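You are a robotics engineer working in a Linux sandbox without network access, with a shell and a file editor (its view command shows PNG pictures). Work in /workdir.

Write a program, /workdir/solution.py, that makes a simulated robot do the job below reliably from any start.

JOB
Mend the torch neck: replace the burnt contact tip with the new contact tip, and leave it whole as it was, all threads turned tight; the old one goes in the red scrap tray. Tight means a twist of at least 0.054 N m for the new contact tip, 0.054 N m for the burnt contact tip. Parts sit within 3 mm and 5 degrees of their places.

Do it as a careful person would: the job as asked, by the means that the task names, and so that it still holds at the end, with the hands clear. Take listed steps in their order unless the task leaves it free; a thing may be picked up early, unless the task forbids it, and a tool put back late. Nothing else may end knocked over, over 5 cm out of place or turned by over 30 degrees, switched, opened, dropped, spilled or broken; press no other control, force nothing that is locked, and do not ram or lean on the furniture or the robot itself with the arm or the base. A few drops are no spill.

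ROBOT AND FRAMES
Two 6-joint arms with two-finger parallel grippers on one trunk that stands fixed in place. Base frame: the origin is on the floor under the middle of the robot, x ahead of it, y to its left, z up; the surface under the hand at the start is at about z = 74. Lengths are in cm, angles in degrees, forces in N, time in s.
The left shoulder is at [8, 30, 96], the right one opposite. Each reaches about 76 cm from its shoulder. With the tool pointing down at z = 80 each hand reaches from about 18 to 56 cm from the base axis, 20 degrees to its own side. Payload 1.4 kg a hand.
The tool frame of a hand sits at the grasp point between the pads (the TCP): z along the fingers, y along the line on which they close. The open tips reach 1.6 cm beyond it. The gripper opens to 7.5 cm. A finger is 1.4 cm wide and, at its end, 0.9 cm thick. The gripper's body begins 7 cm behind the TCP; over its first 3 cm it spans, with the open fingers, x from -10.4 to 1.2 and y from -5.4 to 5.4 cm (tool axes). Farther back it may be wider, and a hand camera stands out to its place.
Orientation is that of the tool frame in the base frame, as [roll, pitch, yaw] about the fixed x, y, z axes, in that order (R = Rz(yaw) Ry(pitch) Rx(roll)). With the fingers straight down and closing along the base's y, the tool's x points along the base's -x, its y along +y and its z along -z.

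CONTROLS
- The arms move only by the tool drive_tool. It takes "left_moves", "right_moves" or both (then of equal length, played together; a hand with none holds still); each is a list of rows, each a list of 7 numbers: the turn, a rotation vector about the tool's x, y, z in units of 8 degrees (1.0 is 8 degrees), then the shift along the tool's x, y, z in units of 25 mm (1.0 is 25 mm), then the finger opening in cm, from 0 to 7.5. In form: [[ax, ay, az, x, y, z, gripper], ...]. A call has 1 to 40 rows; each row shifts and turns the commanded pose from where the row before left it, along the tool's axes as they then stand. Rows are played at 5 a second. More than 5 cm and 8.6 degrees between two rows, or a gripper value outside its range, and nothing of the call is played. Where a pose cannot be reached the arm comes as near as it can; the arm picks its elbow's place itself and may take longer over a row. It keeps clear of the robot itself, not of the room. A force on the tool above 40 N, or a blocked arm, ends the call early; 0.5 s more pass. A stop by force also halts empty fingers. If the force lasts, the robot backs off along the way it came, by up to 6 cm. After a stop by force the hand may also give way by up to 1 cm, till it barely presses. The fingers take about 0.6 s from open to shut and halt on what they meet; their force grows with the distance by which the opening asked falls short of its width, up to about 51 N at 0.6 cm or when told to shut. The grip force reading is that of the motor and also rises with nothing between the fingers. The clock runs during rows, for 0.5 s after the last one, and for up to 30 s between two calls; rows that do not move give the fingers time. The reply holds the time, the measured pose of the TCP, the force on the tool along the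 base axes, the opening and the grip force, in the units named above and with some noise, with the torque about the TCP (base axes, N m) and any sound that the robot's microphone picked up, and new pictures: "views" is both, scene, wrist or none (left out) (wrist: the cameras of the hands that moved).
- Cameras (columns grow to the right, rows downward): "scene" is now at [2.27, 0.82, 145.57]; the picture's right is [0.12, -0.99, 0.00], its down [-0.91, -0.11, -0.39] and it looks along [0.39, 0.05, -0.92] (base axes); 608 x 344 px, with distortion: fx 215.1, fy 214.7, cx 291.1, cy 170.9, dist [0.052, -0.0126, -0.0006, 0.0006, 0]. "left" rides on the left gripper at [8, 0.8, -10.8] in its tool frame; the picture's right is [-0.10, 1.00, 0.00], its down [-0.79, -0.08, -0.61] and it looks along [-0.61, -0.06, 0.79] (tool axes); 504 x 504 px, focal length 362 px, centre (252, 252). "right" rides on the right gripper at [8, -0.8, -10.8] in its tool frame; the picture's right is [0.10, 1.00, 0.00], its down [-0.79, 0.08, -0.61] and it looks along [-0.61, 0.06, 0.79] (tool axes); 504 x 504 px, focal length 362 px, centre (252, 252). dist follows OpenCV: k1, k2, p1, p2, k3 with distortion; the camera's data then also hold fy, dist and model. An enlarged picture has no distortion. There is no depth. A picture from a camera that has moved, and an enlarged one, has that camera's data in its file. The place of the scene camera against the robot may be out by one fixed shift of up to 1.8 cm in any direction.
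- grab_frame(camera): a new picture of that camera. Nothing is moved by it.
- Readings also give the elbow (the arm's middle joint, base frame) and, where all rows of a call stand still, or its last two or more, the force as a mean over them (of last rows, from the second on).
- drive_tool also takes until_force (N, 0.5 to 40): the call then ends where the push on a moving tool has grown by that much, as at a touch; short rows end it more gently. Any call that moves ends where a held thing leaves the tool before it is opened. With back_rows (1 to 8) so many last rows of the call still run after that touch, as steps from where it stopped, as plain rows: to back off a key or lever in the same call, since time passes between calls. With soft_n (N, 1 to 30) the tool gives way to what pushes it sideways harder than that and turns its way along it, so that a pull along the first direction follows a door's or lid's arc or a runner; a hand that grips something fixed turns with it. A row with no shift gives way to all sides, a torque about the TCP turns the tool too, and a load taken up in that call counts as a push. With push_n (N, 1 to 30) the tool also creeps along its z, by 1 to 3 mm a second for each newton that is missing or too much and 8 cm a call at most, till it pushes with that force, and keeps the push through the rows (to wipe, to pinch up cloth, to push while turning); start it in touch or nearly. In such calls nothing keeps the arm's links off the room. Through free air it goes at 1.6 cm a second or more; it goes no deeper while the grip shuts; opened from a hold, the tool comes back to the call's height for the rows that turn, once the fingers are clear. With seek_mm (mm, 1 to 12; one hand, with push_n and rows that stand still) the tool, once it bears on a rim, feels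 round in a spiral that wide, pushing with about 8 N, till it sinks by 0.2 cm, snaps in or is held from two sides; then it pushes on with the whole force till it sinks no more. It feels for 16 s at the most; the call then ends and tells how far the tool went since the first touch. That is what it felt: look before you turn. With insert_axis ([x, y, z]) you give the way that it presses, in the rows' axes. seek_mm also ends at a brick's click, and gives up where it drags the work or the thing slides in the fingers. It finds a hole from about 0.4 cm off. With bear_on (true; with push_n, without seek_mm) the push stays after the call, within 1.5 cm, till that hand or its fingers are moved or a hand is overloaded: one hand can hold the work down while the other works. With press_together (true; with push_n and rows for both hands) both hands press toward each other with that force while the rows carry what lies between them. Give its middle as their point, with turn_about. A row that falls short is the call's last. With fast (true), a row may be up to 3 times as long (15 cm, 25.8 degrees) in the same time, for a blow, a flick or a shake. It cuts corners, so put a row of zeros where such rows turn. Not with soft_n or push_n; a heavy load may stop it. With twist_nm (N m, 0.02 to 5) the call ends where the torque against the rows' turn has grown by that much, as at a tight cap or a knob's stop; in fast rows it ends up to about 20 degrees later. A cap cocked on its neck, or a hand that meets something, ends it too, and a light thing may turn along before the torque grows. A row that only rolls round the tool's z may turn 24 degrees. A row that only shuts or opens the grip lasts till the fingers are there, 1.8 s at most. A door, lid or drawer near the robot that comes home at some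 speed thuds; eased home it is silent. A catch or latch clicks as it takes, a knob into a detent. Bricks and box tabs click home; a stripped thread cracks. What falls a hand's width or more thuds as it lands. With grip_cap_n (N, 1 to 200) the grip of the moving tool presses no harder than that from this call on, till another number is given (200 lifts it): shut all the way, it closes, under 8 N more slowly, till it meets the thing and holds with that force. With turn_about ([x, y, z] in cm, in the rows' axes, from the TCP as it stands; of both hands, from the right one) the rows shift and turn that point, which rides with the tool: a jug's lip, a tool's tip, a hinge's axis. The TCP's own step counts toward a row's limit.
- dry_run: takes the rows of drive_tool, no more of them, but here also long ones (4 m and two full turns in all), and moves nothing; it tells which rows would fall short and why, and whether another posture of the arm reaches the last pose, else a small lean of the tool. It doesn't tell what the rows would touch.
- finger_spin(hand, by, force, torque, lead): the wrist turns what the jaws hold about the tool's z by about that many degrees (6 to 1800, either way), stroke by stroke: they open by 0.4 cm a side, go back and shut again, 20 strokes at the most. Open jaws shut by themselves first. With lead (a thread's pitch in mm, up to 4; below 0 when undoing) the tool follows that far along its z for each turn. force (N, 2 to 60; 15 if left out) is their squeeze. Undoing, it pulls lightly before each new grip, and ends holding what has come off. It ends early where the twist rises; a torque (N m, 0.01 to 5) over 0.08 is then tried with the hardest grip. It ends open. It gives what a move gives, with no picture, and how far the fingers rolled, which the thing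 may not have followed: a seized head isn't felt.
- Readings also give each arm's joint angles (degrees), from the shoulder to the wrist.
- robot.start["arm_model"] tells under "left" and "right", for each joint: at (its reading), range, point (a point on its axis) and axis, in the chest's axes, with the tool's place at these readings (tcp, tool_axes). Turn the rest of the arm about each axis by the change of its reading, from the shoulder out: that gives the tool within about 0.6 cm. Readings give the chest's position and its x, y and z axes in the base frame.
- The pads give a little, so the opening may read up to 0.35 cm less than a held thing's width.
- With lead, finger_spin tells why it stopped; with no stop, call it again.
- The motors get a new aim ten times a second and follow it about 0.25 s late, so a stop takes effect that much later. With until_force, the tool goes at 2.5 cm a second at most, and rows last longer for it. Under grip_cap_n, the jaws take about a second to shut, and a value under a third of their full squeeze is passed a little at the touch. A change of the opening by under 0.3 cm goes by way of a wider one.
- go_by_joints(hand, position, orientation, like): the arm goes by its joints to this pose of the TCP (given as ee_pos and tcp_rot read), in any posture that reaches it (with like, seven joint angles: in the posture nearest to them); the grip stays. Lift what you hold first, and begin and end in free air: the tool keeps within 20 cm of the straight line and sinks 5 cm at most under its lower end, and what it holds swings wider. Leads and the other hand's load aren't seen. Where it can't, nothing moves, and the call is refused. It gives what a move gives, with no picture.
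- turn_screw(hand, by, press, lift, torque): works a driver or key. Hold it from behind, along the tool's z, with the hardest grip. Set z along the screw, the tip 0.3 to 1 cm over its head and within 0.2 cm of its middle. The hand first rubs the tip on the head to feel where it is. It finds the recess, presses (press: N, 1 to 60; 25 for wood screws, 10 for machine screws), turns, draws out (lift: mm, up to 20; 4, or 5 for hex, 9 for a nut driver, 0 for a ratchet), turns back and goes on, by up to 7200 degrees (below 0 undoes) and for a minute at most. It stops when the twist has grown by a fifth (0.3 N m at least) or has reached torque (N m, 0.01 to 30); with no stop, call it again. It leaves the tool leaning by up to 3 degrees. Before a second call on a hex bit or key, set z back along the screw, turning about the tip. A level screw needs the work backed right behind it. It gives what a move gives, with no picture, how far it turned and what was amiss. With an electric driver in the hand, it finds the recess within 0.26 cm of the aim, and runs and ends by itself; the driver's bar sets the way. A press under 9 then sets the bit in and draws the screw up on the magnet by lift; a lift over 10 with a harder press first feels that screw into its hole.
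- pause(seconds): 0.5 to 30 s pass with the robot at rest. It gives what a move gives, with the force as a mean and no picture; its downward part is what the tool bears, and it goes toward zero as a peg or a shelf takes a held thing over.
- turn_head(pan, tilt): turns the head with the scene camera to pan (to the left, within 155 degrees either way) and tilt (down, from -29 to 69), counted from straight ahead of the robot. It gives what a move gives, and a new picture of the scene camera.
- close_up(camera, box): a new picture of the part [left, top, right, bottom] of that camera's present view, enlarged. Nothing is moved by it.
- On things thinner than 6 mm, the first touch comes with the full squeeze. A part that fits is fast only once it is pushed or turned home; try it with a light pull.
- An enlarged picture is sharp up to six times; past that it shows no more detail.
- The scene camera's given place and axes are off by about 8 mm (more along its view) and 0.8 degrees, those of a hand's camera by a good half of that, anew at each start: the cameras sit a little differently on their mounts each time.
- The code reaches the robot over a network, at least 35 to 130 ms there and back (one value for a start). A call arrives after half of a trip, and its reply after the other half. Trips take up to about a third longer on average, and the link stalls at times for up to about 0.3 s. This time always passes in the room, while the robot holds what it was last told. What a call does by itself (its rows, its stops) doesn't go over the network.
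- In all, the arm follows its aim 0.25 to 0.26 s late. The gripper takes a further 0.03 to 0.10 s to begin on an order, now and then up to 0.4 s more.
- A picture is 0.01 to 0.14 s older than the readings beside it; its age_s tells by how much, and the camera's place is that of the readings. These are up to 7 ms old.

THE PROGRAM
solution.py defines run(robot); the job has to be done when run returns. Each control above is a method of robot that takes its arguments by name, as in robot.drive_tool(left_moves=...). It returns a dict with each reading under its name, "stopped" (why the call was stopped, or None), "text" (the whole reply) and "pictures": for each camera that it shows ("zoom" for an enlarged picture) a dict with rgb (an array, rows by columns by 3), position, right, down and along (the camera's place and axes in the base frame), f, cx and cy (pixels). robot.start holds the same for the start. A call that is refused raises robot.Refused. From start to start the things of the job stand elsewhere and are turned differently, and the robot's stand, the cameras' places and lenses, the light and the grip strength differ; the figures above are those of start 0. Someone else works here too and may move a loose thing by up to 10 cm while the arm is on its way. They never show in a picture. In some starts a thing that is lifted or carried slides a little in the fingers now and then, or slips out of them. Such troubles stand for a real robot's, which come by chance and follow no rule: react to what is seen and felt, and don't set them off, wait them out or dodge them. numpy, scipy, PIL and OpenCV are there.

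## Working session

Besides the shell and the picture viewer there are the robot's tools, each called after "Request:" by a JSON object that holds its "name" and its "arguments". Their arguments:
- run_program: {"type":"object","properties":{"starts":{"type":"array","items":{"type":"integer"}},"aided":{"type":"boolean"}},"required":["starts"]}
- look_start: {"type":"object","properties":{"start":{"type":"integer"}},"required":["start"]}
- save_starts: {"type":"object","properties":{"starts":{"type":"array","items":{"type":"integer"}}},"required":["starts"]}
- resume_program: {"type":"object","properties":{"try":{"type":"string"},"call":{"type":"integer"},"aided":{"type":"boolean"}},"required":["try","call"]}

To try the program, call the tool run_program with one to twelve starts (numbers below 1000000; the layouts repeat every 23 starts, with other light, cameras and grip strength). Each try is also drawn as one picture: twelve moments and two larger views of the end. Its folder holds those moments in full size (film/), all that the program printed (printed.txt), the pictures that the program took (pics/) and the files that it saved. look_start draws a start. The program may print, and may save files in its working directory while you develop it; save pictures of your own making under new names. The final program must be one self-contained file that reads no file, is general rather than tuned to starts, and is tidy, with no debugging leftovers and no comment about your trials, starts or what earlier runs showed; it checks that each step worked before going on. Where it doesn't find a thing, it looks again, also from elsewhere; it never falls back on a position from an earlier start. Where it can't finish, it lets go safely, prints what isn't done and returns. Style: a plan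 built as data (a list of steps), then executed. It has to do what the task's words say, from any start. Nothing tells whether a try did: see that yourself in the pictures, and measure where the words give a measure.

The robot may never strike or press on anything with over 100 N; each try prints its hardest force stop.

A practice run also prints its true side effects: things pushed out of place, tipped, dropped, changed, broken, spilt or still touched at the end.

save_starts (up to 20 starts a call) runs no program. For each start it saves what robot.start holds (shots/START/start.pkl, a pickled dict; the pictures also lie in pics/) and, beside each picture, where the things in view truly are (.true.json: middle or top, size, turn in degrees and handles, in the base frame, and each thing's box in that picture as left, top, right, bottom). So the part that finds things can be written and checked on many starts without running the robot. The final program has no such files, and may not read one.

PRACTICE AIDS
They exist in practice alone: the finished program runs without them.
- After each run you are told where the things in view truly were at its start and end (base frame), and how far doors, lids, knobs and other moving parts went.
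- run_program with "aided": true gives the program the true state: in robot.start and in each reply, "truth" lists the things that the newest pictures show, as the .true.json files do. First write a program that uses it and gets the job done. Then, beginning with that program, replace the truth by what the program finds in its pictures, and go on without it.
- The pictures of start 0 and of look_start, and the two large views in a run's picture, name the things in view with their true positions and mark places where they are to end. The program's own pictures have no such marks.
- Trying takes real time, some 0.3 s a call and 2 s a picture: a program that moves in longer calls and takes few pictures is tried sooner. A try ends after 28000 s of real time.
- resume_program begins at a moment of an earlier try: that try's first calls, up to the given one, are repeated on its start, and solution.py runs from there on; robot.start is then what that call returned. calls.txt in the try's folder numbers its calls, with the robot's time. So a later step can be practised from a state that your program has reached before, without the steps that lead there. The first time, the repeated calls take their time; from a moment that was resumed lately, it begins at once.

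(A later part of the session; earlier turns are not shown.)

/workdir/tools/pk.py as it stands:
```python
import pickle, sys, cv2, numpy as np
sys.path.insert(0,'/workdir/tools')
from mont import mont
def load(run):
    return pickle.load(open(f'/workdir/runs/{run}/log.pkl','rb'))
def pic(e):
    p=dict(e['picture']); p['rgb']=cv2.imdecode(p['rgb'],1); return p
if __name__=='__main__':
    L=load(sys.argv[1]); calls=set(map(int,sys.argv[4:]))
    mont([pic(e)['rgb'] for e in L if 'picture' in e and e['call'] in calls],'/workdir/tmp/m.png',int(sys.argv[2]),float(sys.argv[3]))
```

```bash
cd /workdir; ls runs | tail -12; cat tmp/q1.py tmp/q2.py tmp/rj.py; cat src/dbg.py; grep -n "" runs/040_start207/log.txt | sed -n '/set the nozzle/,$p' | cut -c1-230 | head -120
```

```text
039_start220
039_start221
039_start222
039_start223
040_start200
040_start201
040_start203
040_start205
040_start206
040_start207
040_start211
040_start218
import sys;sys.path[:0]=['/workdir/tmp','/workdir/tools','/workdir']
from pk import *
np.set_printoptions(precision=1,suppress=True,linewidth=200)
L=load(sys.argv[1]);side=sys.argv[2];a,b=int(sys.argv[3]),int(sys.argv[4])
for e in L:
    if e['kind']=='call' and a<=e['call']<=b:
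        r=e['reply'];print(e['call'],e['name'][:5],len(e['args'].get(side+'_moves',[])),np.array(r[side+'_joint angles'])[[0,1,3,4,5,6]],np.array(r[side+'_ee_pos']),np.array(r[side+'_tcp_rot']),'F',np.array(r[side+'_force']),np.round(r[side+'_moment'],2).tolist(),'elb',np.array(r[side+'_elbow']))
import sys;sys.path[:0]=['/workdir/tmp','/workdir/tools','/workdir']
from rj import *
np.set_printoptions(precision=1,suppress=True,linewidth=200)
run,side,a,b=sys.argv[1],sys.argv[2],int(sys.argv[3]),int(sys.argv[4])
J,B,_,hold=rebuild(run,a);h=[h for h in J.hands if h.side==side][0]
T=None
for e in load(run):
    if e['kind']!='call' or e['call']>b: continue
    k,r=e['args'],e['reply']
    if e['name']=='go_by_joints' and k['hand']==side: T=pose(Rotation.from_euler('xyz',k['orientation'],degrees=True).as_matrix(),k['position'])
    M=pose(Rotation.from_euler('xyz',r[side+'_tcp_rot'],degrees=True).as_matrix(),r[side+'_ee_pos'])
    Ts=[]
    for row in k.get(side+'_moves',[]):
        T=T@pose(turn(np.radians(np.array(row[:3])*8)),np.array(row[3:6])*2.5);Ts.append(T)
    if e['call']>=a and Ts:
        q=np.array(r[side+'_joint angles'])[JOINTS]
        lead=Ts[-2] if len(Ts)>2 else Ts[-1]
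        print(e['call'],len(Ts),'q',q,'aim-q',h.invert(lead,q)-q,'lag cm %.1f deg %.1f'%(np.linalg.norm((lead-M)[:3,3]),np.degrees(np.linalg.norm(turn_vector(lead[:3,:3].T@M[:3,:3])))),np.array(r[side+'_force']),(r['stopped'] or '')[:50])
    if r['stopped']: T=M
# rebuild a Job from a log at a call
import sys;sys.path[:0]=['/workdir/tools','/workdir']
from pk import *;from off import *
import solution
from solution import *
def rebuild(run,call):
    n=int(run.split('start')[1]);L=[e for e in load(run) if e['call']<=call]
    J=Job(fake(n%23));B=J.bench
    ov=[pic(e) for e in L if e['kind']=='overview']
    B.find_neck(ov[0]);B.find_leaflet(ov[-1]);B.find_tray(ov[-1]);J.picture=ov[-1]
    J.dark_at_first=cv2.dilate(sooty(ov[0]),np.ones((3,3),np.uint8))
    last=[e for e in L if e['kind']=='call'][-1]['reply']
    for h in J.hands:
        s=[e for e in L if e['kind']=='sight' and e['side']==h.side]
        if s: h.errors=s[-1]['errors'];h.calibrated=True;h.eye=lambda errors=None,E=s[-1]['eye']:E
        h.read(last)
    s=[e for e in L if e['kind']=='sight'][-1]
    J.hand=[h for h in J.hands if h.side==s['side']][0]
    return J,B,L,Sighting(*s['found']).moved(s['eye'])

import pickle, atexit, traceback
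np.set_printoptions(precision=2, suppress=True, linewidth=180)
LOG = []
LOGF = open("log.txt", "w")
def log(*a):
    print(*a, file=LOGF, flush=True)
def dump():
    pickle.dump(LOG, open("log.pkl", "wb"))
def note(kind, **k):
    arm = k.pop("arm", None)
    if arm is not None:
        k.update(side=arm.side, q=arm.q.copy(), slack=arm.slack.copy(), errors=arm.errors.copy(), opening=arm.opening, camera=arm.camera(), eye=arm.eye(), t=arm.reply["t"])
    for n in list(k):
        if isinstance(k[n], Sighting): k[n] = (k[n].origin, k[n].axis, k[n].quality)
        if isinstance(k[n], Shape): k[n] = [a for a, b in globals().items() if b is k[n]][0]
    if "picture" in k:
        k["picture"] = dict(k["picture"]); k["picture"]["rgb"] = cv2.imencode(".png", k["picture"]["rgb"], [cv2.IMWRITE_PNG_COMPRESSION, 1])[1]
    if "what" in k: k["what"] = str(k["what"])
    k["kind"] = kind; k["call"] = CALLS[0]; LOG.append(k)
    if kind == "sight":
        f = Sighting(*k["found"]); w = f.moved(k["camera"]); h = f.moved(k["eye"])
        log(f"#{CALLS[0]} t{k['t']:.0f} sight {k['shape']} q{f.quality:.2f} s{k['score']:.2f} room", w.origin, np.degrees(w.axis[:2]).round(1), "tool", h.origin, np.degrees(h.axis[:2]).round(1))
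    elif kind == "calibrate":
        log("calibrate", k["errors"], "rms %.2f" % np.sqrt(np.mean(k["rest"] ** 2)))
    elif kind == "finger":
        log("finger", k["opening"], k["ray"], np.array(k["widths"]))
    else:
        log(f"#{CALLS[0]} t{CALLS[1]:.0f}", kind, *[f"{a}={b}" for a, b in k.items() if a not in ("kind", "call", "picture", "q", "slack", "errors", "camera", "eye", "side")])
CALLS = [0, 0]
SEEN = {}
def watch(things):
    for t in things:
        if "centre" in t and ("tip" in t["name"] or "nozzle" in t["name"] or "tray" in t["name"]):
            now = np.r_[t["centre"], t["tilt"] / 10]
            if t["name"] not in SEEN or np.abs(now - SEEN[t["name"]]).max() > 0.15:
                SEEN[t["name"]] = now; log(f"#{CALLS[0]}   TRUE", t["name"], t["centre"], "tilt", t["tilt"], "yaw", t["yaw"])
class Spy:
    def __init__(s, robot):
        s._r = robot; s.start = robot.start; s.Refused = robot.Refused
    def __getattr__(s, name):
        f = getattr(s._r, name)
        def g(**k):
            r = f(**k); CALLS[0] += 1; CALLS[1] = r.get("t", CALLS[1])
            if r.get("truth"): watch(r["truth"])
            if name not in ("close_up", "grab_frame"):
                odd = [l for l in r["text"].split("\n") if not l.startswith(("t:", "left_", "right_", "chest", "head", "right joints", "left joints"))]
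                LOG.append(dict(kind="call", call=CALLS[0], name=name, args=k, reply={a: b for a, b in r.items() if a not in ("pictures", "text", "truth")}))
                if odd or r["stopped"]: log(f"#{CALLS[0]} !!", name, r["stopped"], odd)
            return r
        return g
def state(arm, tag=""):
    T = arm.tool()
    log(f"#{CALLS[0]} t{arm.reply['t']:.0f} {tag}", T[:3, 3], "lag", (arm.q - arm.aim).round(1) if arm.aim is not None else None, "f", arm.force, "m", arm.moment, "o", arm.opening, arm.reply[arm.side + "_grasp_force"])
def truth(r, name):
    for t in r.get("truth", []):
        if t["name"] == name and "centre" in t: return np.array(t["centre"])

196:#371 t742 STEP name=set the nozzle on the neck
197:#373 t747 overview
198:#373 t747 tray tray=[34.25 11.25 90.  ] score=0.808541476726532
199:#373 t747 survey name=nozzle likely=[(array([ 31.01, -11.4 ,  75.24]), array([-0.31, -0.95,  0.  ]), np.float64(0.93))]
200:#373 t747 grip name=nozzle fallback=right yaw=40 lean=40
201:#377 t754 sight NOZZLE q0.94 s0.82 room [ 31.41 -11.5   75.42] [-14.6 -55.4] tool [-2.75 -0.59 10.22] [44.1 -3.6]
202:#380 t758 sight NOZZLE q0.92 s0.78 room [ 31.43 -11.33  75.4 ] [-14.4 -55.5] tool [-2.15  0.01  5.97] [44.1 -0.3]
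203:#382 t760 sight NOZZLE q0.85 s0.73 room [ 31.42 -11.19  75.37] [-14.4 -55.4] tool [-1.86  0.33  2.44] [44.1 -0.3]
204:#384 t763 settle miss=[-0.1   0.05  0.07 -0.83 -0.59 -0.44] tries=1
205:#385 t763 sight NOZZLE q0.84 s0.73 room [ 31.36 -11.14  75.35] [-14.2 -55.5] tool [-1.95  0.11  2.6 ] [43.6  0.2]
206:#388   TRUE gas nozzle [30.9, -14.6, 77.6] tilt 90 yaw -16.0
207:#389   TRUE gas nozzle [30.3, -17.8, 81.3] tilt 90 yaw -16.0
208:#390 t771 sight NOZZLE q0.83 s0.77 room [ 30.85 -14.27  81.41] [-14.1 -55.5] tool [-1.95 -0.    2.64] [43.6  0.2]
209:#390 t771 put_down point=[33.48 -3.13 74.  ] yaw=-90 lean=40 bare=6.5 first=False
210:#391   TRUE gas nozzle [33.6, -3.4, 78.2] tilt 90 yaw -136.0
211:#392 t780 sight NOZZLE q0.84 s0.74 room [35.5  -5.72 78.38] [-39.2  41.8] tool [-1.94 -0.    2.64] [43.6  0.2]
212:#394   TRUE gas nozzle [33.7, -3.5, 75.5] tilt 90 yaw -136.0
213:#395   TRUE gas nozzle [33.9, -3.4, 75.2] tilt 90 yaw -137.0
214:#395 t786 down rest=[-0.15  0.21  0.17] force=[-2.3 -1.3  5. ]
215:#398   TRUE gas nozzle [34.4, -2.9, 75.3] tilt 90 yaw 43.0
216:#398 t791 TROUBLE what=the nozzle has to be gripped anew
217:#402 t799 overview
218:#402 t799 tray tray=[34.25 11.25 90.  ] score=0.8082731366157532
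219:#402 t799 survey name=nozzle likely=[(array([36.28, -5.37, 75.24]), array([-0.67,  0.74,  0.  ]), np.float64(0.93))]
220:#402 t799 STEP name=set the nozzle on the neck
221:#403 t799 overview
222:#403 t799 tray tray=[34.25 11.25 90.  ] score=0.8073136210441589
223:#403 t799 survey name=nozzle likely=[(array([36.27, -5.36, 75.24]), array([-0.67,  0.74,  0.  ]), np.float64(0.92))]
224:#403 t799 grip name=nozzle hand=right yaw=88 lean=0
225:#407 t808 sight NOZZLE q0.86 s0.90 room [36.52 -5.23 75.35] [-39.4  41.6] tool [3.04 0.46 8.95] [-57.3   1.6]
226:#410 t811 sight NOZZLE q0.87 s0.92 room [36.44 -5.02 75.4 ] [-39.6  41.4] tool [ 2.45 -0.46  4.03] [-57.3  -0. ]
227:#412 t814 sight NOZZLE q0.83 s0.89 room [36.4  -4.93 75.41] [-39.7  41.3] tool [ 2.38 -0.15  0.72] [-57.3   0.2]
228:#414 t817 settle miss=[ 0.05 -0.05  0.03  2.08  1.85 -1.2 ] tries=1
229:#415 t817 sight NOZZLE q0.83 s0.92 room [36.48 -5.07 75.42] [-39.5  41.5] tool [2.6  0.04 1.09] [-57.2  -1.4]
230:#418   TRUE gas nozzle [34.5, -2.8, 77.2] tilt 90 yaw 44.0
231:#419   TRUE gas nozzle [37.8, -2.9, 75.2] tilt 90 yaw 52.0
232:#419 !! drive_tool stopped in row 9 (right hand): the held thing left the tool; the commanded pose is now the measured one ['stopped in row 9 (right hand): the held thing left the tool; the commanded pose is now the measured o
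233:#419 t824 TROUBLE what=the right arm stopped: stopped in row 9 (right hand): the held thing left the tool; the commanded pose is now the measured one
234:#428 t837 sight NOZZLE q0.20 s0.32 room [46.5  -6.67 81.58] [ 0.9 -1.7] tool [-2.26 -0.08 15.54] [-15.3  -1.8]
235:#430 t842 overview
236:#430 t842 tray tray=[34.25 11.25 90.  ] score=0.8095080852508545
237:#430 t842 survey name=nozzle likely=[(array([40.19, -4.93, 75.24]), array([-0.81,  0.59,  0.  ]), np.float64(0.91))]
238:#430 t842 STEP name=set the nozzle on the neck
239:#431 t842 overview
240:#431 t842 tray tray=[34.25 11.25 90.  ] score=0.808074951171875
241:#431 t842 survey name=nozzle likely=[(array([40.2 , -4.93, 75.24]), array([-0.81,  0.59,  0.  ]), np.float64(0.91))]
242:#434 t849 sight NOZZLE q0.87 s0.95 room [40.22 -4.95 75.36] [-45.6  34.7] tool [-10.35  -3.75   8.05] [12.4 55.9]
243:#434 t849 grip name=nozzle fallback=right yaw=-77 lean=40
244:#438 t856 sight NOZZLE q0.94 s0.84 room [39.97 -4.75 75.48] [-45.4  34.9] tool [-2.05  0.33  9.97] [43.5  0.2]
245:#441 t860 sight NOZZLE q0.91 s0.70 room [39.85 -4.5  75.41] [-45.6  34.7] tool [-2.2   0.18  5.82] [43.7  0. ]
246:#443 t863 sight NOZZLE q0.84 s0.71 room [39.89 -4.45 75.39] [-45.6  34.7] tool [-2.22  0.12  2.46] [43.7  0.1]
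247:#446 t866 settle miss=[-0.15 -0.04  0.07  0.96  1.53  0.03] tries=2
248:#447 t866 sight NOZZLE q0.83 s0.69 room [39.93 -4.5  75.35] [-45.6  34.7] tool [-1.96 -0.06  2.73] [42.5  0. ]
249:#450   TRUE gas nozzle [37.9, -2.9, 77.2] tilt 90 yaw 52.0
250:#451   TRUE gas nozzle [35.4, -0.7, 81.1] tilt 90 yaw 51.0
251:#452 t875 sight NOZZLE q0.79 s0.76 room [37.59 -2.6  81.3 ] [-45.   35.5] tool [-1.98 -0.02  2.74] [42.6  0.6]
252:#452 t875 put_down point=[ 36.36 -13.89  74.  ] yaw=-75 lean=42 bare=7.0 first=True
253:#453   TRUE gas nozzle [36.5, -14.3, 78.6] tilt 90 yaw 42.0
254:#454 t880 sight NOZZLE q0.80 s0.73 room [ 38.39 -16.37  78.77] [-38.8  42.2] tool [-1.98 -0.02  2.74] [42.6  0.6]
255:#456   TRUE gas nozzle [36.6, -14.7, 75.6] tilt 90 yaw 41.0
256:#457   TRUE gas nozzle [36.5, -14.7, 75.2] tilt 91 yaw 41.0
257:#457 t885 down rest=[-0.17 -0.35  0.07] force=[-3.8 -0.9  8.1]
258:#459   TRUE gas nozzle [36.4, -14.9, 75.3] tilt 90 yaw 42.0
259:#460   TRUE gas nozzle [37.9, -13.5, 75.3] tilt 90 yaw -138.0
260:#460 t890 TROUBLE what=the nozzle has to be gripped anew
261:#464 t898 overview
262:#464 t898 tray tray=[34.25 11.25 90.  ] score=0.8075787425041199
263:#464 t898 survey name=nozzle likely=[(array([ 39.72, -16.22,  75.24]), array([-0.67,  0.74,  0.  ]), np.float64(0.92))]
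264:#464 t898 STEP name=set the nozzle on the neck
265:#465 t898 overview
266:#465 t898 tray tray=[34.25 11.25 90.  ] score=0.8087449073791504
267:#465 t898 survey name=nozzle likely=[(array([ 39.72, -16.21,  75.24]), array([-0.67,  0.74,  0.  ]), np.float64(0.92))]
268:#465 t898 grip name=nozzle hand=right yaw=105 lean=-28
269:#469 t908 sight NOZZLE q0.95 s0.95 room [ 39.88 -15.72  75.35] [-38.4  42.5] tool [ 1.99 -0.84  9.37] [-50.2   0.1]
270:#472 t912 sight NOZZLE q0.94 s0.98 room [ 39.89 -15.58  75.32] [-38.5  42.5] tool [ 2.45 -0.33  5.29] [-50.1  -0. ]
271:#474 t915 sight NOZZLE q0.75 s0.98 room [ 39.92 -15.54  75.36] [-38.6  42.4] tool [ 2.26 -0.31  1.93] [-50.2  -0.1]
272:#476 t917 settle miss=[-0.    0.08  0.01  0.85  1.21 -0.49] tries=1
273:#477 t917 sight NOZZLE q0.75 s0.98 room [ 39.94 -15.66  75.33] [-38.4  42.6] tool [2.15 0.18 2.27] [-49.5  -0.8]
274:#480   TRUE gas nozzle [38.1, -13.3, 77.2] tilt 90 yaw -137.0
275:#481   TRUE gas nozzle [36.5, -11.5, 81.6] tilt 89 yaw -138.0
276:#482 t926 sight NOZZLE q0.84 s0.93 room [ 38.54 -13.72  81.64] [-38.8  42.1] tool [2.08 0.01 2.35] [-49.4   0.1]
277:#483   TRUE gas nozzle [43.7, -8.3, 94.0] tilt 5 yaw 70.0
278:#486 t936 sight NOZZLE q0.78 s0.86 room [43.   -8.38 90.47] [4.4 2.1] tool [2.11 0.01 2.29] [-49.7   0.1]
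279:#487 t936 sight HOLDER q0.81 s0.86 room [44.47 -7.95 84.36] [0.3 0.1] tool [ 6.29 -0.42  6.99] [-47.3   0.4]
280:#489   TRUE gas nozzle [43.7, -8.4, 93.8] tilt 6 yaw 71.0
281:#495 t948 settle miss=[-1.45 -0.22  1.36  1.76 -3.41 -0.1 ] tries=5
282:#496 t948 sight NOZZLE q0.76 s0.86 room [43.06 -8.51 90.31] [4.6 2.4] tool [2.14 0.01 2.24] [-50.4   0. ]
283:#497 t948 sight HOLDER q0.82 s0.88 room [44.55 -8.   84.41] [0.2 0.1] tool [ 6.19 -0.32  6.79] [-47.8   0.3]
284:#498   TRUE gas nozzle [43.6, -8.4, 93.5] tilt 5 yaw 71.0
285:#505 t960 settle miss=[-1.58 -0.14  1.74  1.76 -3.56  0.34] tries=5
286:#506 t960 sight NOZZLE q0.76 s0.87 room [43.09 -8.66 89.97] [4.  1.8] tool [2.15 0.02 2.22] [-50.5  -0.1]
287:#507 t960 sight HOLDER q0.80 s0.90 room [44.63 -8.06 84.42] [0.1 0. ] tool [ 5.96 -0.24  6.57] [-48.4   0.2]
288:#510   TRUE gas nozzle [43.6, -8.6, 93.4] tilt 5 yaw 71.0
289:#515 t972 settle miss=[-1.67 -0.19  1.76  1.7  -3.91  0.61] tries=5
290:#516   TRUE gas nozzle [43.4, -8.7, 90.7] tilt 7 yaw 72.0
291:#517 t975 sight NOZZLE q0.80 s0.90 room [42.72 -8.69 87.28] [5.9 3. ] tool [2.14 0.03 2.23] [-50.5  -0.3]
292:#518 t975 sight HOLDER q0.69 s0.73 room [44.51 -7.9  84.43] [0.3 0.2] tool [ 3.37 -0.22  5.45] [-47.2   0.2]
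293:#519   TRUE gas nozzle [43.3, -8.9, 89.5] tilt 6 yaw 71.0
294:#521   TRUE gas nozzle [43.4, -8.9, 90.0] tilt 5 yaw 71.0
295:#526 t987 settle miss=[-1.89 -0.04  1.89  1.86 -3.22 -0.26] tries=5
296:#527 t987 sight NOZZLE q0.78 s0.90 room [42.87 -8.82 86.55] [3.2 1.8] tool [2.14 0.03 2.23] [-50.5  -0.4]
297:#528 t987 sight HOLDER q0.54 s0.60 room [44.54 -7.89 84.45] [ 0.1 -0.1] tool [ 2.91 -0.    4.97] [-48.7  -0.4]
298:#529   TRUE gas nozzle [43.3, -8.9, 89.3] tilt 6 yaw 71.0
299:#531   TRUE gas nozzle [43.4, -8.8, 90.2] tilt 4 yaw 71.0
300:#536 t1000 settle miss=[-1.94 -0.04  1.72  1.92 -3.87  0.28] tries=5
301:#537 t1000 sight NOZZLE q0.79 s0.91 room [42.85 -8.81 86.73] [3.9 1.8] tool [2.14 0.03 2.23] [-50.4  -0.4]
302:#538 t1000 sight HOLDER q0.55 s0.63 room [44.54 -7.92 84.44] [0.1 0. ] tool [ 3.04 -0.03  5.08] [-48.4  -0.1]
303:#539   TRUE gas nozzle [43.3, -8.8, 89.7] tilt 6 yaw 72.0
304:#541   TRUE gas nozzle [43.4, -8.8, 90.0] tilt 5 yaw 72.0
305:#546 t1012 settle miss=[-1.91 -0.06  1.83  2.22 -3.32 -0.31] tries=5
306:#551   TRUE gas nozzle [43.3, -8.8, 89.9] tilt 3 yaw 72.0
307:#554   TRUE gas nozzle [43.3, -8.8, 89.7] tilt 5 yaw 72.0
308:#555 t1024 settle miss=[-1.6  -0.09  1.95  3.01 -4.13 -0.7 ] tries=7
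309:#557 t1027 peck aim=[0. 0. 0.] foot=[-1.82 -0.94 -1.41] rim=-0.25 force=[ 0.4 -0.4  0.1]
310:#558   TRUE gas nozzle [43.3, -9.1, 87.9] tilt 5 yaw 71.0
311:#560   TRUE gas nozzle [43.1, -10.8, 75.3] tilt 90 yaw 127.0
312:#560 !! drive_tool None ['heard: thud']
313:#561 t1035 STEP name=push the nozzle home
314:#561 t1035 grip name=nozzle hand=right yaw=-15 lean=22
315:#565 t1042 sight NOZZLE q0.23 s0.31 room [47.46 -6.9  80.85] [5.8 4.6] tool [-0.34  0.77 15.91] [-27.5   2.4]
```

```bash
cd /workdir; python3 tmp/q2.py 040_start207 right 482 560 | cut -c1-200; python3 tmp/q1.py 040_start207 right 482 492 | cut -c1-220
```

```text
483 40 q [ 29.2   3.4 127.5  -5.3  88.6  -2.7] aim-q [-0.6  0.9  0.3 -3.7 -0.7  0.7] lag cm 0.9 deg 2.7 [-3.2 -1.   2.3] 
484 2 q [ 29.2   3.3 127.5  -5.3  88.7  -2.7] aim-q [-0.1 -0.7 -0.7 -2.7  0.2 -0.2] lag cm 2.2 deg 4.1 [-2.3 -0.6 -0.5] 
488 8 q [ 29.2   3.3 128.5  -7.   88.8  -2.7] aim-q [-0.8  0.2  0.9 -5.1  1.3 -0.2] lag cm 1.6 deg 4.5 [-4.8 -2.1  1.7] 
490 4 q [ 29.2   3.3 128.6  -7.   88.9  -2.7] aim-q [ 0.  -0.  -0.1 -4.9  1.9 -0. ] lag cm 2.2 deg 5.4 [-2.1 -1.2  0.7] 
491 4 q [ 29.2   3.3 128.6  -7.1  89.   -2.7] aim-q [-0.1  0.  -0.2 -5.8  2.1 -0. ] lag cm 2.6 deg 6.2 [-2.7 -0.8  0.7] 
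492 4 q [ 29.2   3.3 128.7  -7.3  89.   -2.7] aim-q [-0.   0.  -0.2 -5.8  2.3  0. ] lag cm 2.6 deg 6.4 [-3.  -0.6  1.6] 
493 4 q [ 29.2   3.3 128.7  -7.3  89.   -2.7] aim-q [-0.   0.  -0.1 -5.8  2.5  0. ] lag cm 2.7 deg 6.5 [-3.  -0.7  0.5] 
494 4 q [ 29.3   3.3 128.9  -7.5  89.1  -2.7] aim-q [-0.2  0.  -0.3 -5.6  2.4 -0.1] lag cm 2.7 deg 6.4 [-4.8 -1.4  1.8] 
495 4 q [ 29.4   3.2 128.9  -7.6  89.1  -2.7] aim-q [-0.1  0.1 -0.1 -5.9  2.4  0. ] lag cm 2.7 deg 6.6 [-3.3 -1.4  1.2] 
498 8 q [ 29.    3.2 130.3  -9.7  88.5  -3. ] aim-q [-0.6  0.   0.4 -5.8 -0.6 -1.1] lag cm 2.1 deg 5.4 [-4.6 -2.4  1.7] 
500 4 q [ 29.3   3.2 130.4  -9.8  89.   -2.2] aim-q [-0.2 -0.  -0.1 -6.5  2.6  0.6] lag cm 2.9 deg 7.2 [-2.5 -1.5  1.6] 
501 4 q [ 29.4   3.2 130.5  -9.9  89.3  -2.2] aim-q [-0.1  0.  -0.2 -6.4  2.3 -1.4] lag cm 3.0 deg 7.1 [-3.3 -1.   0.3] 
502 4 q [ 29.3   3.2 130.5 -10.   89.   -3.1] aim-q [ 0.1 -0.  -0.2 -6.4  0.3 -1.4] lag cm 2.8 deg 6.8 [-4.  -1.   2.1] 
503 4 q [ 29.4   3.2 130.6 -10.2  89.3  -2.5] aim-q [-0.1  0.  -0.2 -6.3  2.3  0.7] lag cm 2.9 deg 7.0 [-3.9 -1.9  1.4] 
504 4 q [ 29.4   3.2 130.7 -10.2  89.3  -2.6] aim-q [-0.1 -0.  -0.2 -6.5  2.3  0. ] lag cm 2.9 deg 7.1 [-2.9 -0.9  1.3] 
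505 4 q [ 29.3   3.2 130.9 -10.6  89.3  -2.6] aim-q [ 0.1  0.  -0.4 -6.1  2.3  0. ] lag cm 2.9 deg 6.8 [-4.2 -2.3  3.2] 
508 9 q [ 29.1   3.1 130.8 -10.5  88.6  -3.5] aim-q [-0.7  0.2 -2.5 -5.7 -0.7 -1. ] lag cm 4.6 deg 8.2 [-3.5 -1.5  0.7] 
510 4 q [ 29.1   3.2 130.9 -10.5  89.1  -2.4] aim-q [ 0.   0.  -0.1 -6.8  2.8  0.6] lag cm 3.0 deg 7.4 [-2.2 -0.8  0.7] 
511 4 q [ 29.2   3.2 130.9 -10.5  89.2  -2.3] aim-q [-0.1 -0.  -0.  -7.   2.8 -0.1] lag cm 3.0 deg 7.4 [-2.1 -2.2  1.2] 
512 4 q [ 29.2   3.2 130.9 -10.6  89.4  -2.4] aim-q [-0.  -0.  -0.  -6.9  2.6  0.1] lag cm 3.0 deg 7.4 [-3.3 -1.5  1.9] 
513 4 q [ 29.3   3.2 130.9 -10.6  89.5  -2.4] aim-q [-0.1 -0.   0.  -7.   2.5  0. ] lag cm 3.0 deg 7.4 [-1.8 -1.7  1.9] 
514 4 q [ 29.2   3.2 130.9 -10.6  89.5  -2.4] aim-q [ 0.  -0.   0.  -7.   2.5  0.1] lag cm 3.0 deg 7.4 [-4.7 -2.5  1.9] 
515 4 q [ 29.4   3.1 131.1 -10.9  89.5  -2.3] aim-q [-0.2 -2.2 -0.2 -6.3  2.5 -0.1] lag cm 4.3 deg 9.1 [-2.3 -0.6  0.9] 
516 9 q [ 29.    6.8 132.3 -13.2  88.6  -3.1] aim-q [-0.7  2.6  0.2 -6.5 -0.9 -1.2] lag cm 1.6 deg 3.8 [-6.8 -3.3  3.2] 
519 8 q [ 29.2   8.2 134.9 -18.2  89.2  -3.1] aim-q [-0.1  1.2  0.  -6.2  2.  -0. ] lag cm 2.0 deg 5.4 [-5.6 -2.5 -0.1] 
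521 5 q [ 29.3   7.4 135.2 -18.6  89.2  -3.6] aim-q [-0.2 -2.3 -0.3 -6.8 -0.2 -1.2] lag cm 4.6 deg 9.3 [-3.  -0.3 -0.5] 
522 4 q [ 29.2   7.4 135.3 -18.9  89.1  -3.5] aim-q [ 0.1 -0.  -0.1 -7.3  0.1  1. ] lag cm 3.2 deg 7.5 [-3.5 -1.8  1.2] 
523 4 q [ 29.2   7.4 135.5 -19.2  89.2  -3.5] aim-q [-0.  -0.  -0.2 -7.2 -0.1 -0. ] lag cm 3.2 deg 7.4 [-3.2 -2.3  0.1] 
524 4 q [ 29.    7.4 135.6 -19.4  89.1  -3.4] aim-q [ 0.2  0.  -0.2 -7.2  0.1  1. ] lag cm 3.2 deg 7.4 [-5.  -1.3  1.2] 
525 4 q [ 29.1   7.4 135.9 -20.   89.1  -3.4] aim-q [-0.1  0.1 -0.4 -6.7 -0.1 -0. ] lag cm 3.2 deg 7.1 [-4.1 -1.9 -1. ] 
526 4 q [ 29.2   7.4 136.2 -20.6  89.2  -3.3] aim-q [-0.1  0.1 -0.4 -6.8 -0.   1.2] lag cm 3.2 deg 7.2 [-2.4 -2.1  0.5] 
529 10 q [ 29.4   8.4 135.5 -19.5  89.6  -2.9] aim-q [ 0.4  1.1 -3.4 -4.8  1.7  0.8] lag cm 4.4 deg 7.3 [-5.5 -2.  -0.1] 
531 5 q [ 29.3   7.1 135.7 -19.5  89.6  -2.6] aim-q [ 0.1 -2.2 -0.2 -7.  -0.   1.1] lag cm 4.5 deg 9.3 [-1.9 -1.5  0.9] 
532 4 q [ 29.3   7.1 135.9 -19.9  89.6  -2.7] aim-q [ 0.   0.  -0.2 -7.  -0.   0.1] lag cm 3.1 deg 7.2 [-2.4 -2.4  0.6] 
533 4 q [ 29.3   7.1 136.4 -20.9  89.6  -2.7] aim-q [-0.   0.1 -0.6 -6.2 -0.   0. ] lag cm 3.1 deg 6.8 [-2.6 -1.   1.4] 
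534 4 q [ 29.4   7.1 136.8 -21.7  89.6  -2.6] aim-q [-0.2  0.1 -0.5 -6.4 -0.1 -0.1] lag cm 3.1 deg 6.9 [-2.6 -2.9 -0.1] 
535 4 q [ 29.5   7.1 135.1 -18.4  89.6  -2.7] aim-q [-0.1  0.1 -3.  -3.3 -0.   0. ] lag cm 3.9 deg 6.2 [-4.1 -3.3  0.2] 
536 4 q [ 29.4   7.1 135.4 -18.9  89.6  -2.8] aim-q [ 0.1  0.1 -0.3 -7.   0.1 -1.3] lag cm 3.2 deg 7.3 [-3.5 -2.4  0.6] 
539 9 q [ 29.2   7.9 135.  -18.4  89.3  -3.6] aim-q [ 0.1  1.6 -3.1 -5.8 -0.9 -0.9] lag cm 4.2 deg 7.5 [-6.7 -3.4  2. ] 
541 5 q [ 29.5   7.3 135.2 -18.6  89.3  -3.7] aim-q [-0.2 -2.3 -0.2 -7.  -0.1 -0. ] lag cm 4.6 deg 9.5 [-3.  -2.2 -0.1] 
542 4 q [ 29.5   7.3 135.3 -18.8  89.3  -3.7] aim-q [-0.1  0.  -0.1 -7.3  0.1  0. ] lag cm 3.2 deg 7.4 [-2.7 -1.4  0.8] 
543 4 q [ 29.5   7.3 135.5 -19.2  89.3  -3.7] aim-q [-0.1  0.  -0.2 -7.1  0.   0.1] lag cm 3.2 deg 7.4 [-3.9 -1.4  1.4] 
544 4 q [ 29.5   7.4 135.6 -19.4  89.3  -3.7] aim-q [-0.1 -0.  -0.2 -7.2 -0.1 -0. ] lag cm 3.2 deg 7.4 [-3.3 -1.6  0.4] 
545 4 q [ 29.5   7.4 135.7 -19.6  89.3  -3.7] aim-q [-0.  -0.  -0.2 -7.2  0.1  0. ] lag cm 3.2 deg 7.4 [-2.9 -1.6  0.6] 
546 4 q [ 29.5   7.4 135.8 -19.8  89.3  -3.7] aim-q [-0.1 -0.  -0.2 -7.2  0.   0. ] lag cm 3.2 deg 7.4 [-3.  -2.4  0.6] 
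548 4 q [ 29.5   7.6 136.2 -20.7  89.3  -3.6] aim-q [-0.1  1.9 -0.4 -7.1  0.1 -0.1] lag cm 2.3 deg 5.6 [-6.4 -2.8  2. ] 
549 4 q [ 29.4   7.5 136.6 -21.5  89.2  -4.3] aim-q [ 0.   0.  -0.4 -7.   0.  -1.2] lag cm 3.3 deg 7.5 [-3.9 -1.1 -0.1] 
550 4 q [ 29.4   7.6 136.9 -22.   89.2  -4.3] aim-q [-0.1  0.  -0.3 -7.3 -0.1 -0. ] lag cm 3.3 deg 7.5 [-3.1 -0.9  0.4] 
551 4 q [ 29.4   7.6 137.1 -22.5  89.2  -4.3] aim-q [-0.1  0.  -0.3 -7.2 -0.   0. ] lag cm 3.3 deg 7.5 [-3.1 -1.5  0.1] 
552 4 q [ 29.3   7.6 137.4 -23.   89.2  -4.3] aim-q [ 0.1  0.  -0.4 -7.1  0.   0. ] lag cm 3.3 deg 7.4 [-3.  -1.5  0.9] 
553 4 q [ 29.3   7.6 137.7 -23.6  89.2  -4.3] aim-q [-0.   0.  -0.3 -7.2 -0.   0. ] lag cm 3.3 deg 7.5 [-4.4 -1.7  0.5] 
554 4 q [ 29.2   7.8 135.6 -19.6  89.2  -4.3] aim-q [ 0.1  2.  -3.1 -3.9  0.  -0. ] lag cm 3.2 deg 5.1 [-5.8 -2.3  1. ] 
555 4 q [ 29.4   7.8 135.9 -20.1  89.2  -4.1] aim-q [-0.1  0.  -0.3 -7.3  0.1  1.1] lag cm 3.4 deg 7.7 [-4.  -2.7  0.8] 
557 8 q [ 29.5   7.8 135.9 -19.8  89.2  -4.1] aim-q [-0.2 -0.  -0.   0.  -0.2 -0. ] lag cm 0.1 deg 0.1 [ 0.4 -0.4  0.1] 
558 12 q [ 29.4  10.9 137.9 -25.2  90.2  -3.1] aim-q [-0.1  4.  -0.2 -7.2  1.1  0.9] lag cm 1.6 deg 3.6 [-16.   -8.8  12.9] 
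560 4 q [ 29.4  10.7 137.9 -24.9  90.3  -3.1] aim-q [-0.1  0.2 -0.1 -0.3 -0.1 -0. ] lag cm 0.1 deg 0.2 [-0.2 -0.4 -0.1] 
483 drive 40 [ 29.2   3.4 127.5  -5.3  88.6  -2.7] [43.4 -8.8 93.3] [-177.7   54.4 -146.2] F [-3.2 -1.   2.3] [-0.1, 0.05, -0.01] elb [  9.1 -28.2 122.4]
484 drive 2 [ 29.2   3.3 127.5  -5.3  88.7  -2.7] [43.4 -8.9 93.3] [-177.4   54.5 -146.1] F [-2.3 -0.6 -0.5] [0.04, 0.02, 0.0] elb [  9.1 -28.2 122.4]
485 go_by 0 [ 29.3   3.3 127.5  -5.2  88.7  -2.8] [43.4 -8.9 93.3] [-177.5   54.3 -146. ] F [-0.3  0.4 -0.1] [0.01, 0.0, 0.0] elb [  9.1 -28.2 122.4]
488 drive 8 [ 29.2   3.3 128.5  -7.   88.8  -2.7] [43.5 -8.9 93.2] [-177.3   55.2 -146.1] F [-4.8 -2.1  1.7] [-0.07, 0.08, 0.0] elb [  9.1 -28.2 122.4]
489 go_by 0 [ 29.2   3.3 128.5  -6.8  88.8  -2.7] [43.4 -8.9 93.1] [-177.3   55.  -146. ] F [-0.5 -0.8  0.6] [0.02, -0.01, 0.02] elb [  9.1 -28.2 122.4]
490 drive 4 [ 29.2   3.3 128.6  -7.   88.9  -2.7] [43.5 -8.9 93.2] [-177.2   55.1 -146.1] F [-2.1 -1.2  0.7] [-0.03, 0.11, -0.01] elb [  9.1 -28.2 122.4]
491 drive 4 [ 29.2   3.3 128.6  -7.1  89.   -2.7] [43.5 -9.  93.2] [-177.1   55.2 -146.1] F [-2.7 -0.8  0.7] [-0.01, 0.1, 0.0] elb [  9.1 -28.2 122.4]
492 drive 4 [ 29.2   3.3 128.7  -7.3  89.   -2.7] [43.5 -9.  93.2] [-177.1   55.2 -146.1] F [-3.  -0.6  1.6] [-0.07, 0.07, 0.01] elb [  9.1 -28.2 122.4]
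```

```bash
cd /workdir; grep -n "" runs/040_start207/log.txt | sed -n '315,460p' | grep -v "sight\|TRUE\|tray\|overview" | cut -c1-200 | head -90
```

```text
316:#565 t1042 TROUBLE what=the nozzle is not to be seen on the neck
320:#573 t1054 survey name=nozzle likely=[(array([45.51, -8.77, 75.24]), array([-0.81, -0.59,  0.  ]), np.float64(0.95))]
321:#573 t1054 STEP name=set the nozzle on the neck
324:#574 t1054 survey name=nozzle likely=[(array([45.52, -8.77, 75.24]), array([-0.81, -0.59,  0.  ]), np.float64(0.95))]
326:#577 t1060 TROUBLE what=there is no way to grip the nozzle where it is
329:#584 t1072 survey name=nozzle likely=[(array([45.52, -8.76, 75.24]), array([-0.81, -0.59,  0.  ]), np.float64(0.95))]
330:#584 t1072 STEP name=make room to grip a cramped part
332:#587 t1076 drag name=nozzle hand=right middle=[ 42.69 -10.69  75.4 ] shift=[-7.  0.  0.] opening=4.0 z=[ 0.51  0.39 -0.77] y=[-0.61  0.79  0.  ] axis=[-0.79 -0.61  0.  ]
333:#594 t1096 settle miss=[-0.12  0.01 -0.09  0.11  0.54  0.25] tries=2
335:#596 !! drive_tool stopped in row 6 (right hand): the held thing left the tool; the commanded pose is now the measured one ['stopped in row 6 (right hand): the held thing left the tool; the comman
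336:#596 t1102 TROUBLE what=the right arm stopped: stopped in row 6 (right hand): the held thing left the tool; the commanded pose is now the measured one
339:#603 t1114 survey name=nozzle likely=[(array([45.64, -8.03, 75.24]), array([-0.81, -0.59,  0.  ]), np.float64(0.84))]
340:#603 t1114 STEP name=set the nozzle on the neck
343:#604 t1114 survey name=nozzle likely=[(array([45.64, -8.04, 75.24]), array([-0.81, -0.59,  0.  ]), np.float64(0.84))]
345:#607 t1119 TROUBLE what=there is no way to grip the nozzle where it is
348:#614 t1131 survey name=nozzle likely=[(array([45.64, -8.04, 75.24]), array([-0.81, -0.59,  0.  ]), np.float64(0.84))]
349:#614 t1131 STEP name=make room to grip a cramped part
351:#617 t1136 drag name=nozzle hand=left middle=[43.2  -9.88 75.4 ] shift=[-9.4  -3.42  0.  ] opening=4.8 z=[ 0.17 -0.13 -0.98] y=[ 0.78 -0.59  0.21] axis=[-0.83 -0.55  0.  ]
352:#620 t1146 fingertip side_=-1 at=(np.int64(238), np.int64(248)) top=96.14070129394531
353:#621 t1146 fingertip side_=1 at=(np.int64(238), np.int64(285)) top=77.9475326538086
354:#623 t1152 fingertip side_=-1 at=(np.int64(238), np.int64(248)) top=197.6356964111328
355:#624 t1152 fingertip side_=1 at=(np.int64(237), np.int64(284)) top=131.96958923339844
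357:calibrate [ 0.78  0.26 -0.6  -2.21  0.38 -0.2   0.22 -0.32 -0.14 -0.36 -0.11  0.41  0.04 -0.19 -0.09 -1.2  -0.01 -0.01] rms 0.28
358:#628 t1156 fingertip side_=-1 at=(np.int64(238), np.int64(248)) top=272.2598876953125
359:#629 t1156 fingertip side_=1 at=(np.int64(238), np.int64(285)) top=223.83755493164062
361:calibrate [ 0.53  0.81 -1.42 -3.24 -0.19 -0.17  0.45 -0.74 -0.2  -0.46 -0.04  0.36  0.31  0.33  0.   -1.82  0.86 -0.  ] rms 0.48
362:#633 t1160 fingertip side_=-1 at=(np.int64(238), np.int64(248)) top=374.6436462402344
363:#634 t1160 fingertip side_=1 at=(np.int64(238), np.int64(285)) top=320.6943359375
365:calibrate [ 0.58  0.91 -1.35 -3.29 -0.03 -0.32  0.33 -0.71 -0.19 -0.47 -0.04  0.35  0.31  0.35  0.01 -1.85  0.82 -0.  ] rms 0.46
366:#638 t1164 fingertip side_=-1 at=(np.int64(238), np.int64(248)) top=463.54241943359375
367:#639 t1164 fingertip side_=1 at=(np.int64(238), np.int64(285)) top=425.0575866699219
369:calibrate [ 0.56  0.65 -0.41 -3.91 -0.03 -0.66 -0.15  0.2   0.1  -0.44 -0.02  0.38  0.38  0.18  0.04 -1.6   0.63 -0.  ] rms 0.61
371:calibrate [ 0.54 -0.02 -0.03 -3.83 -0.01 -0.54  0.14  0.15  0.15 -0.4   0.02  0.41  0.54 -0.02  0.15 -1.45  0.53 -0.  ] rms 0.64
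373:calibrate [ 0.54 -0.47 -0.05 -3.73 -0.01 -0.67  0.38  0.29  0.15 -0.37  0.02  0.43  0.53 -0.15  0.14 -1.36  0.49  0.  ] rms 0.85
375:calibrate [ 0.55 -0.44  0.09 -3.75  0.02 -0.77  0.34  0.21  0.06 -0.37  0.02  0.43  0.52 -0.17  0.14 -1.35  0.49  0.  ] rms 0.83
376:#651 t1182 TROUBLE what=a place is out of the left arm's reach
379:#655 t1190 survey name=nozzle likely=[(array([45.64, -8.04, 75.24]), array([-0.81, -0.59,  0.  ]), np.float64(0.84))]
380:#655 t1190 STEP name=set the nozzle on the neck
383:#656 t1190 survey name=nozzle likely=[(array([45.65, -8.04, 75.24]), array([-0.81, -0.59,  0.  ]), np.float64(0.84))]
385:#659 t1197 TROUBLE what=there is no way to grip the nozzle where it is
388:#666 t1211 survey name=nozzle likely=[(array([45.65, -8.04, 75.24]), array([-0.81, -0.59,  0.  ]), np.float64(0.84))]
389:#666 t1211 STEP name=make room to grip a cramped part
391:#669 t1218 drag name=nozzle hand=left middle=[43.01 -9.96 75.25] shift=[-10.   0.   0.] opening=4.9 z=[ 0.17 -0.12 -0.98] y=[ 0.79 -0.58  0.21] axis=[-0.85 -0.52  0.03]
392:#675 t1236 settle miss=[ 0.05 -0.01 -0.01  0.54 -1.53  0.6 ] tries=1
396:#680 t1252 STEP name=set the nozzle on the neck
399:#682 t1259 survey name=nozzle likely=[(array([36.01, -6.22, 75.24]), array([-0.67, -0.74,  0.  ]), np.float64(0.93))]
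401:#685 t1265 grip name=nozzle hand=left yaw=-78 lean=0
405:#696 t1280 settle miss=[ 0.03 -0.01  0.05 -0.64  1.41  0.41] tries=1
415:#710 t1303 settle miss=[-0.1  -0.08  0.28 -0.79 -0.83  0.44] tries=1
421:#716 t1310 settle miss=[-0.05 -0.01  0.05  0.01  0.14  0.1 ] tries=2
424:#721 t1316 settle miss=[0.01 0.03 0.19 0.38 0.35 0.01] tries=4
426:#723 t1319 peck aim=[0. 0. 0.] foot=[-0.11  0.16 -0.96] rim=-0.25 force=[-0.8  0.2  1.5]
429:#727 t1325 STEP name=push the nozzle home
430:#727 t1325 grip name=nozzle hand=left yaw=15 lean=30
431:#728 t1328 TROUBLE what=the left hand has no free way
432:#730 t1330 TROUBLE what=the left hand has no free way
433:#730 t1330 STEP name=push the nozzle home
434:#730 t1330 grip name=nozzle hand=left yaw=-15 lean=30
435:#731 t1333 TROUBLE what=the left hand has no free way
436:#733 t1335 TROUBLE what=the left hand has no free way
437:#733 t1335 STEP name=push the nozzle home
438:#733 t1335 grip name=nozzle hand=left yaw=15 lean=45
439:#734 t1338 TROUBLE what=the left hand has no free way
440:#736 t1340 TROUBLE what=the left hand has no free way
441:#736 t1340 STEP name=push the nozzle home
442:#736 t1340 grip name=nozzle hand=left yaw=45 lean=38
443:#737 t1343 TROUBLE what=the left hand has no free way
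444:#739 t1345 TROUBLE what=the left hand has no free way
445:#739 t1345 STEP name=push the nozzle home
446:#739 t1345 grip name=nozzle hand=left yaw=-15 lean=45
447:#740 t1348 TROUBLE what=the left hand has no free way
448:#742 t1350 TROUBLE what=the left hand has no free way
449:#742 t1350 STEP name=push the nozzle home
450:#742 t1350 grip name=nozzle hand=right yaw=0 lean=15
451:#742 t1350 TROUBLE what=the left hand has no free way
452:#744 t1354 TROUBLE what=the left hand has no free way
453:#744 t1354 STEP name=push the nozzle home
454:#744 t1354 grip name=nozzle hand=right yaw=0 lean=15
455:#744 t1354 TROUBLE what=the left hand has no free way
456:#746 t1358 TROUBLE what=the left hand has no free way
457:#746 t1358 STEP name=push the nozzle home
458:#746 t1358 grip name=nozzle hand=right yaw=0 lean=15
459:#746 t1358 TROUBLE what=the left hand has no free way
460:#748 t1361 TROUBLE what=the left hand has no free way
```

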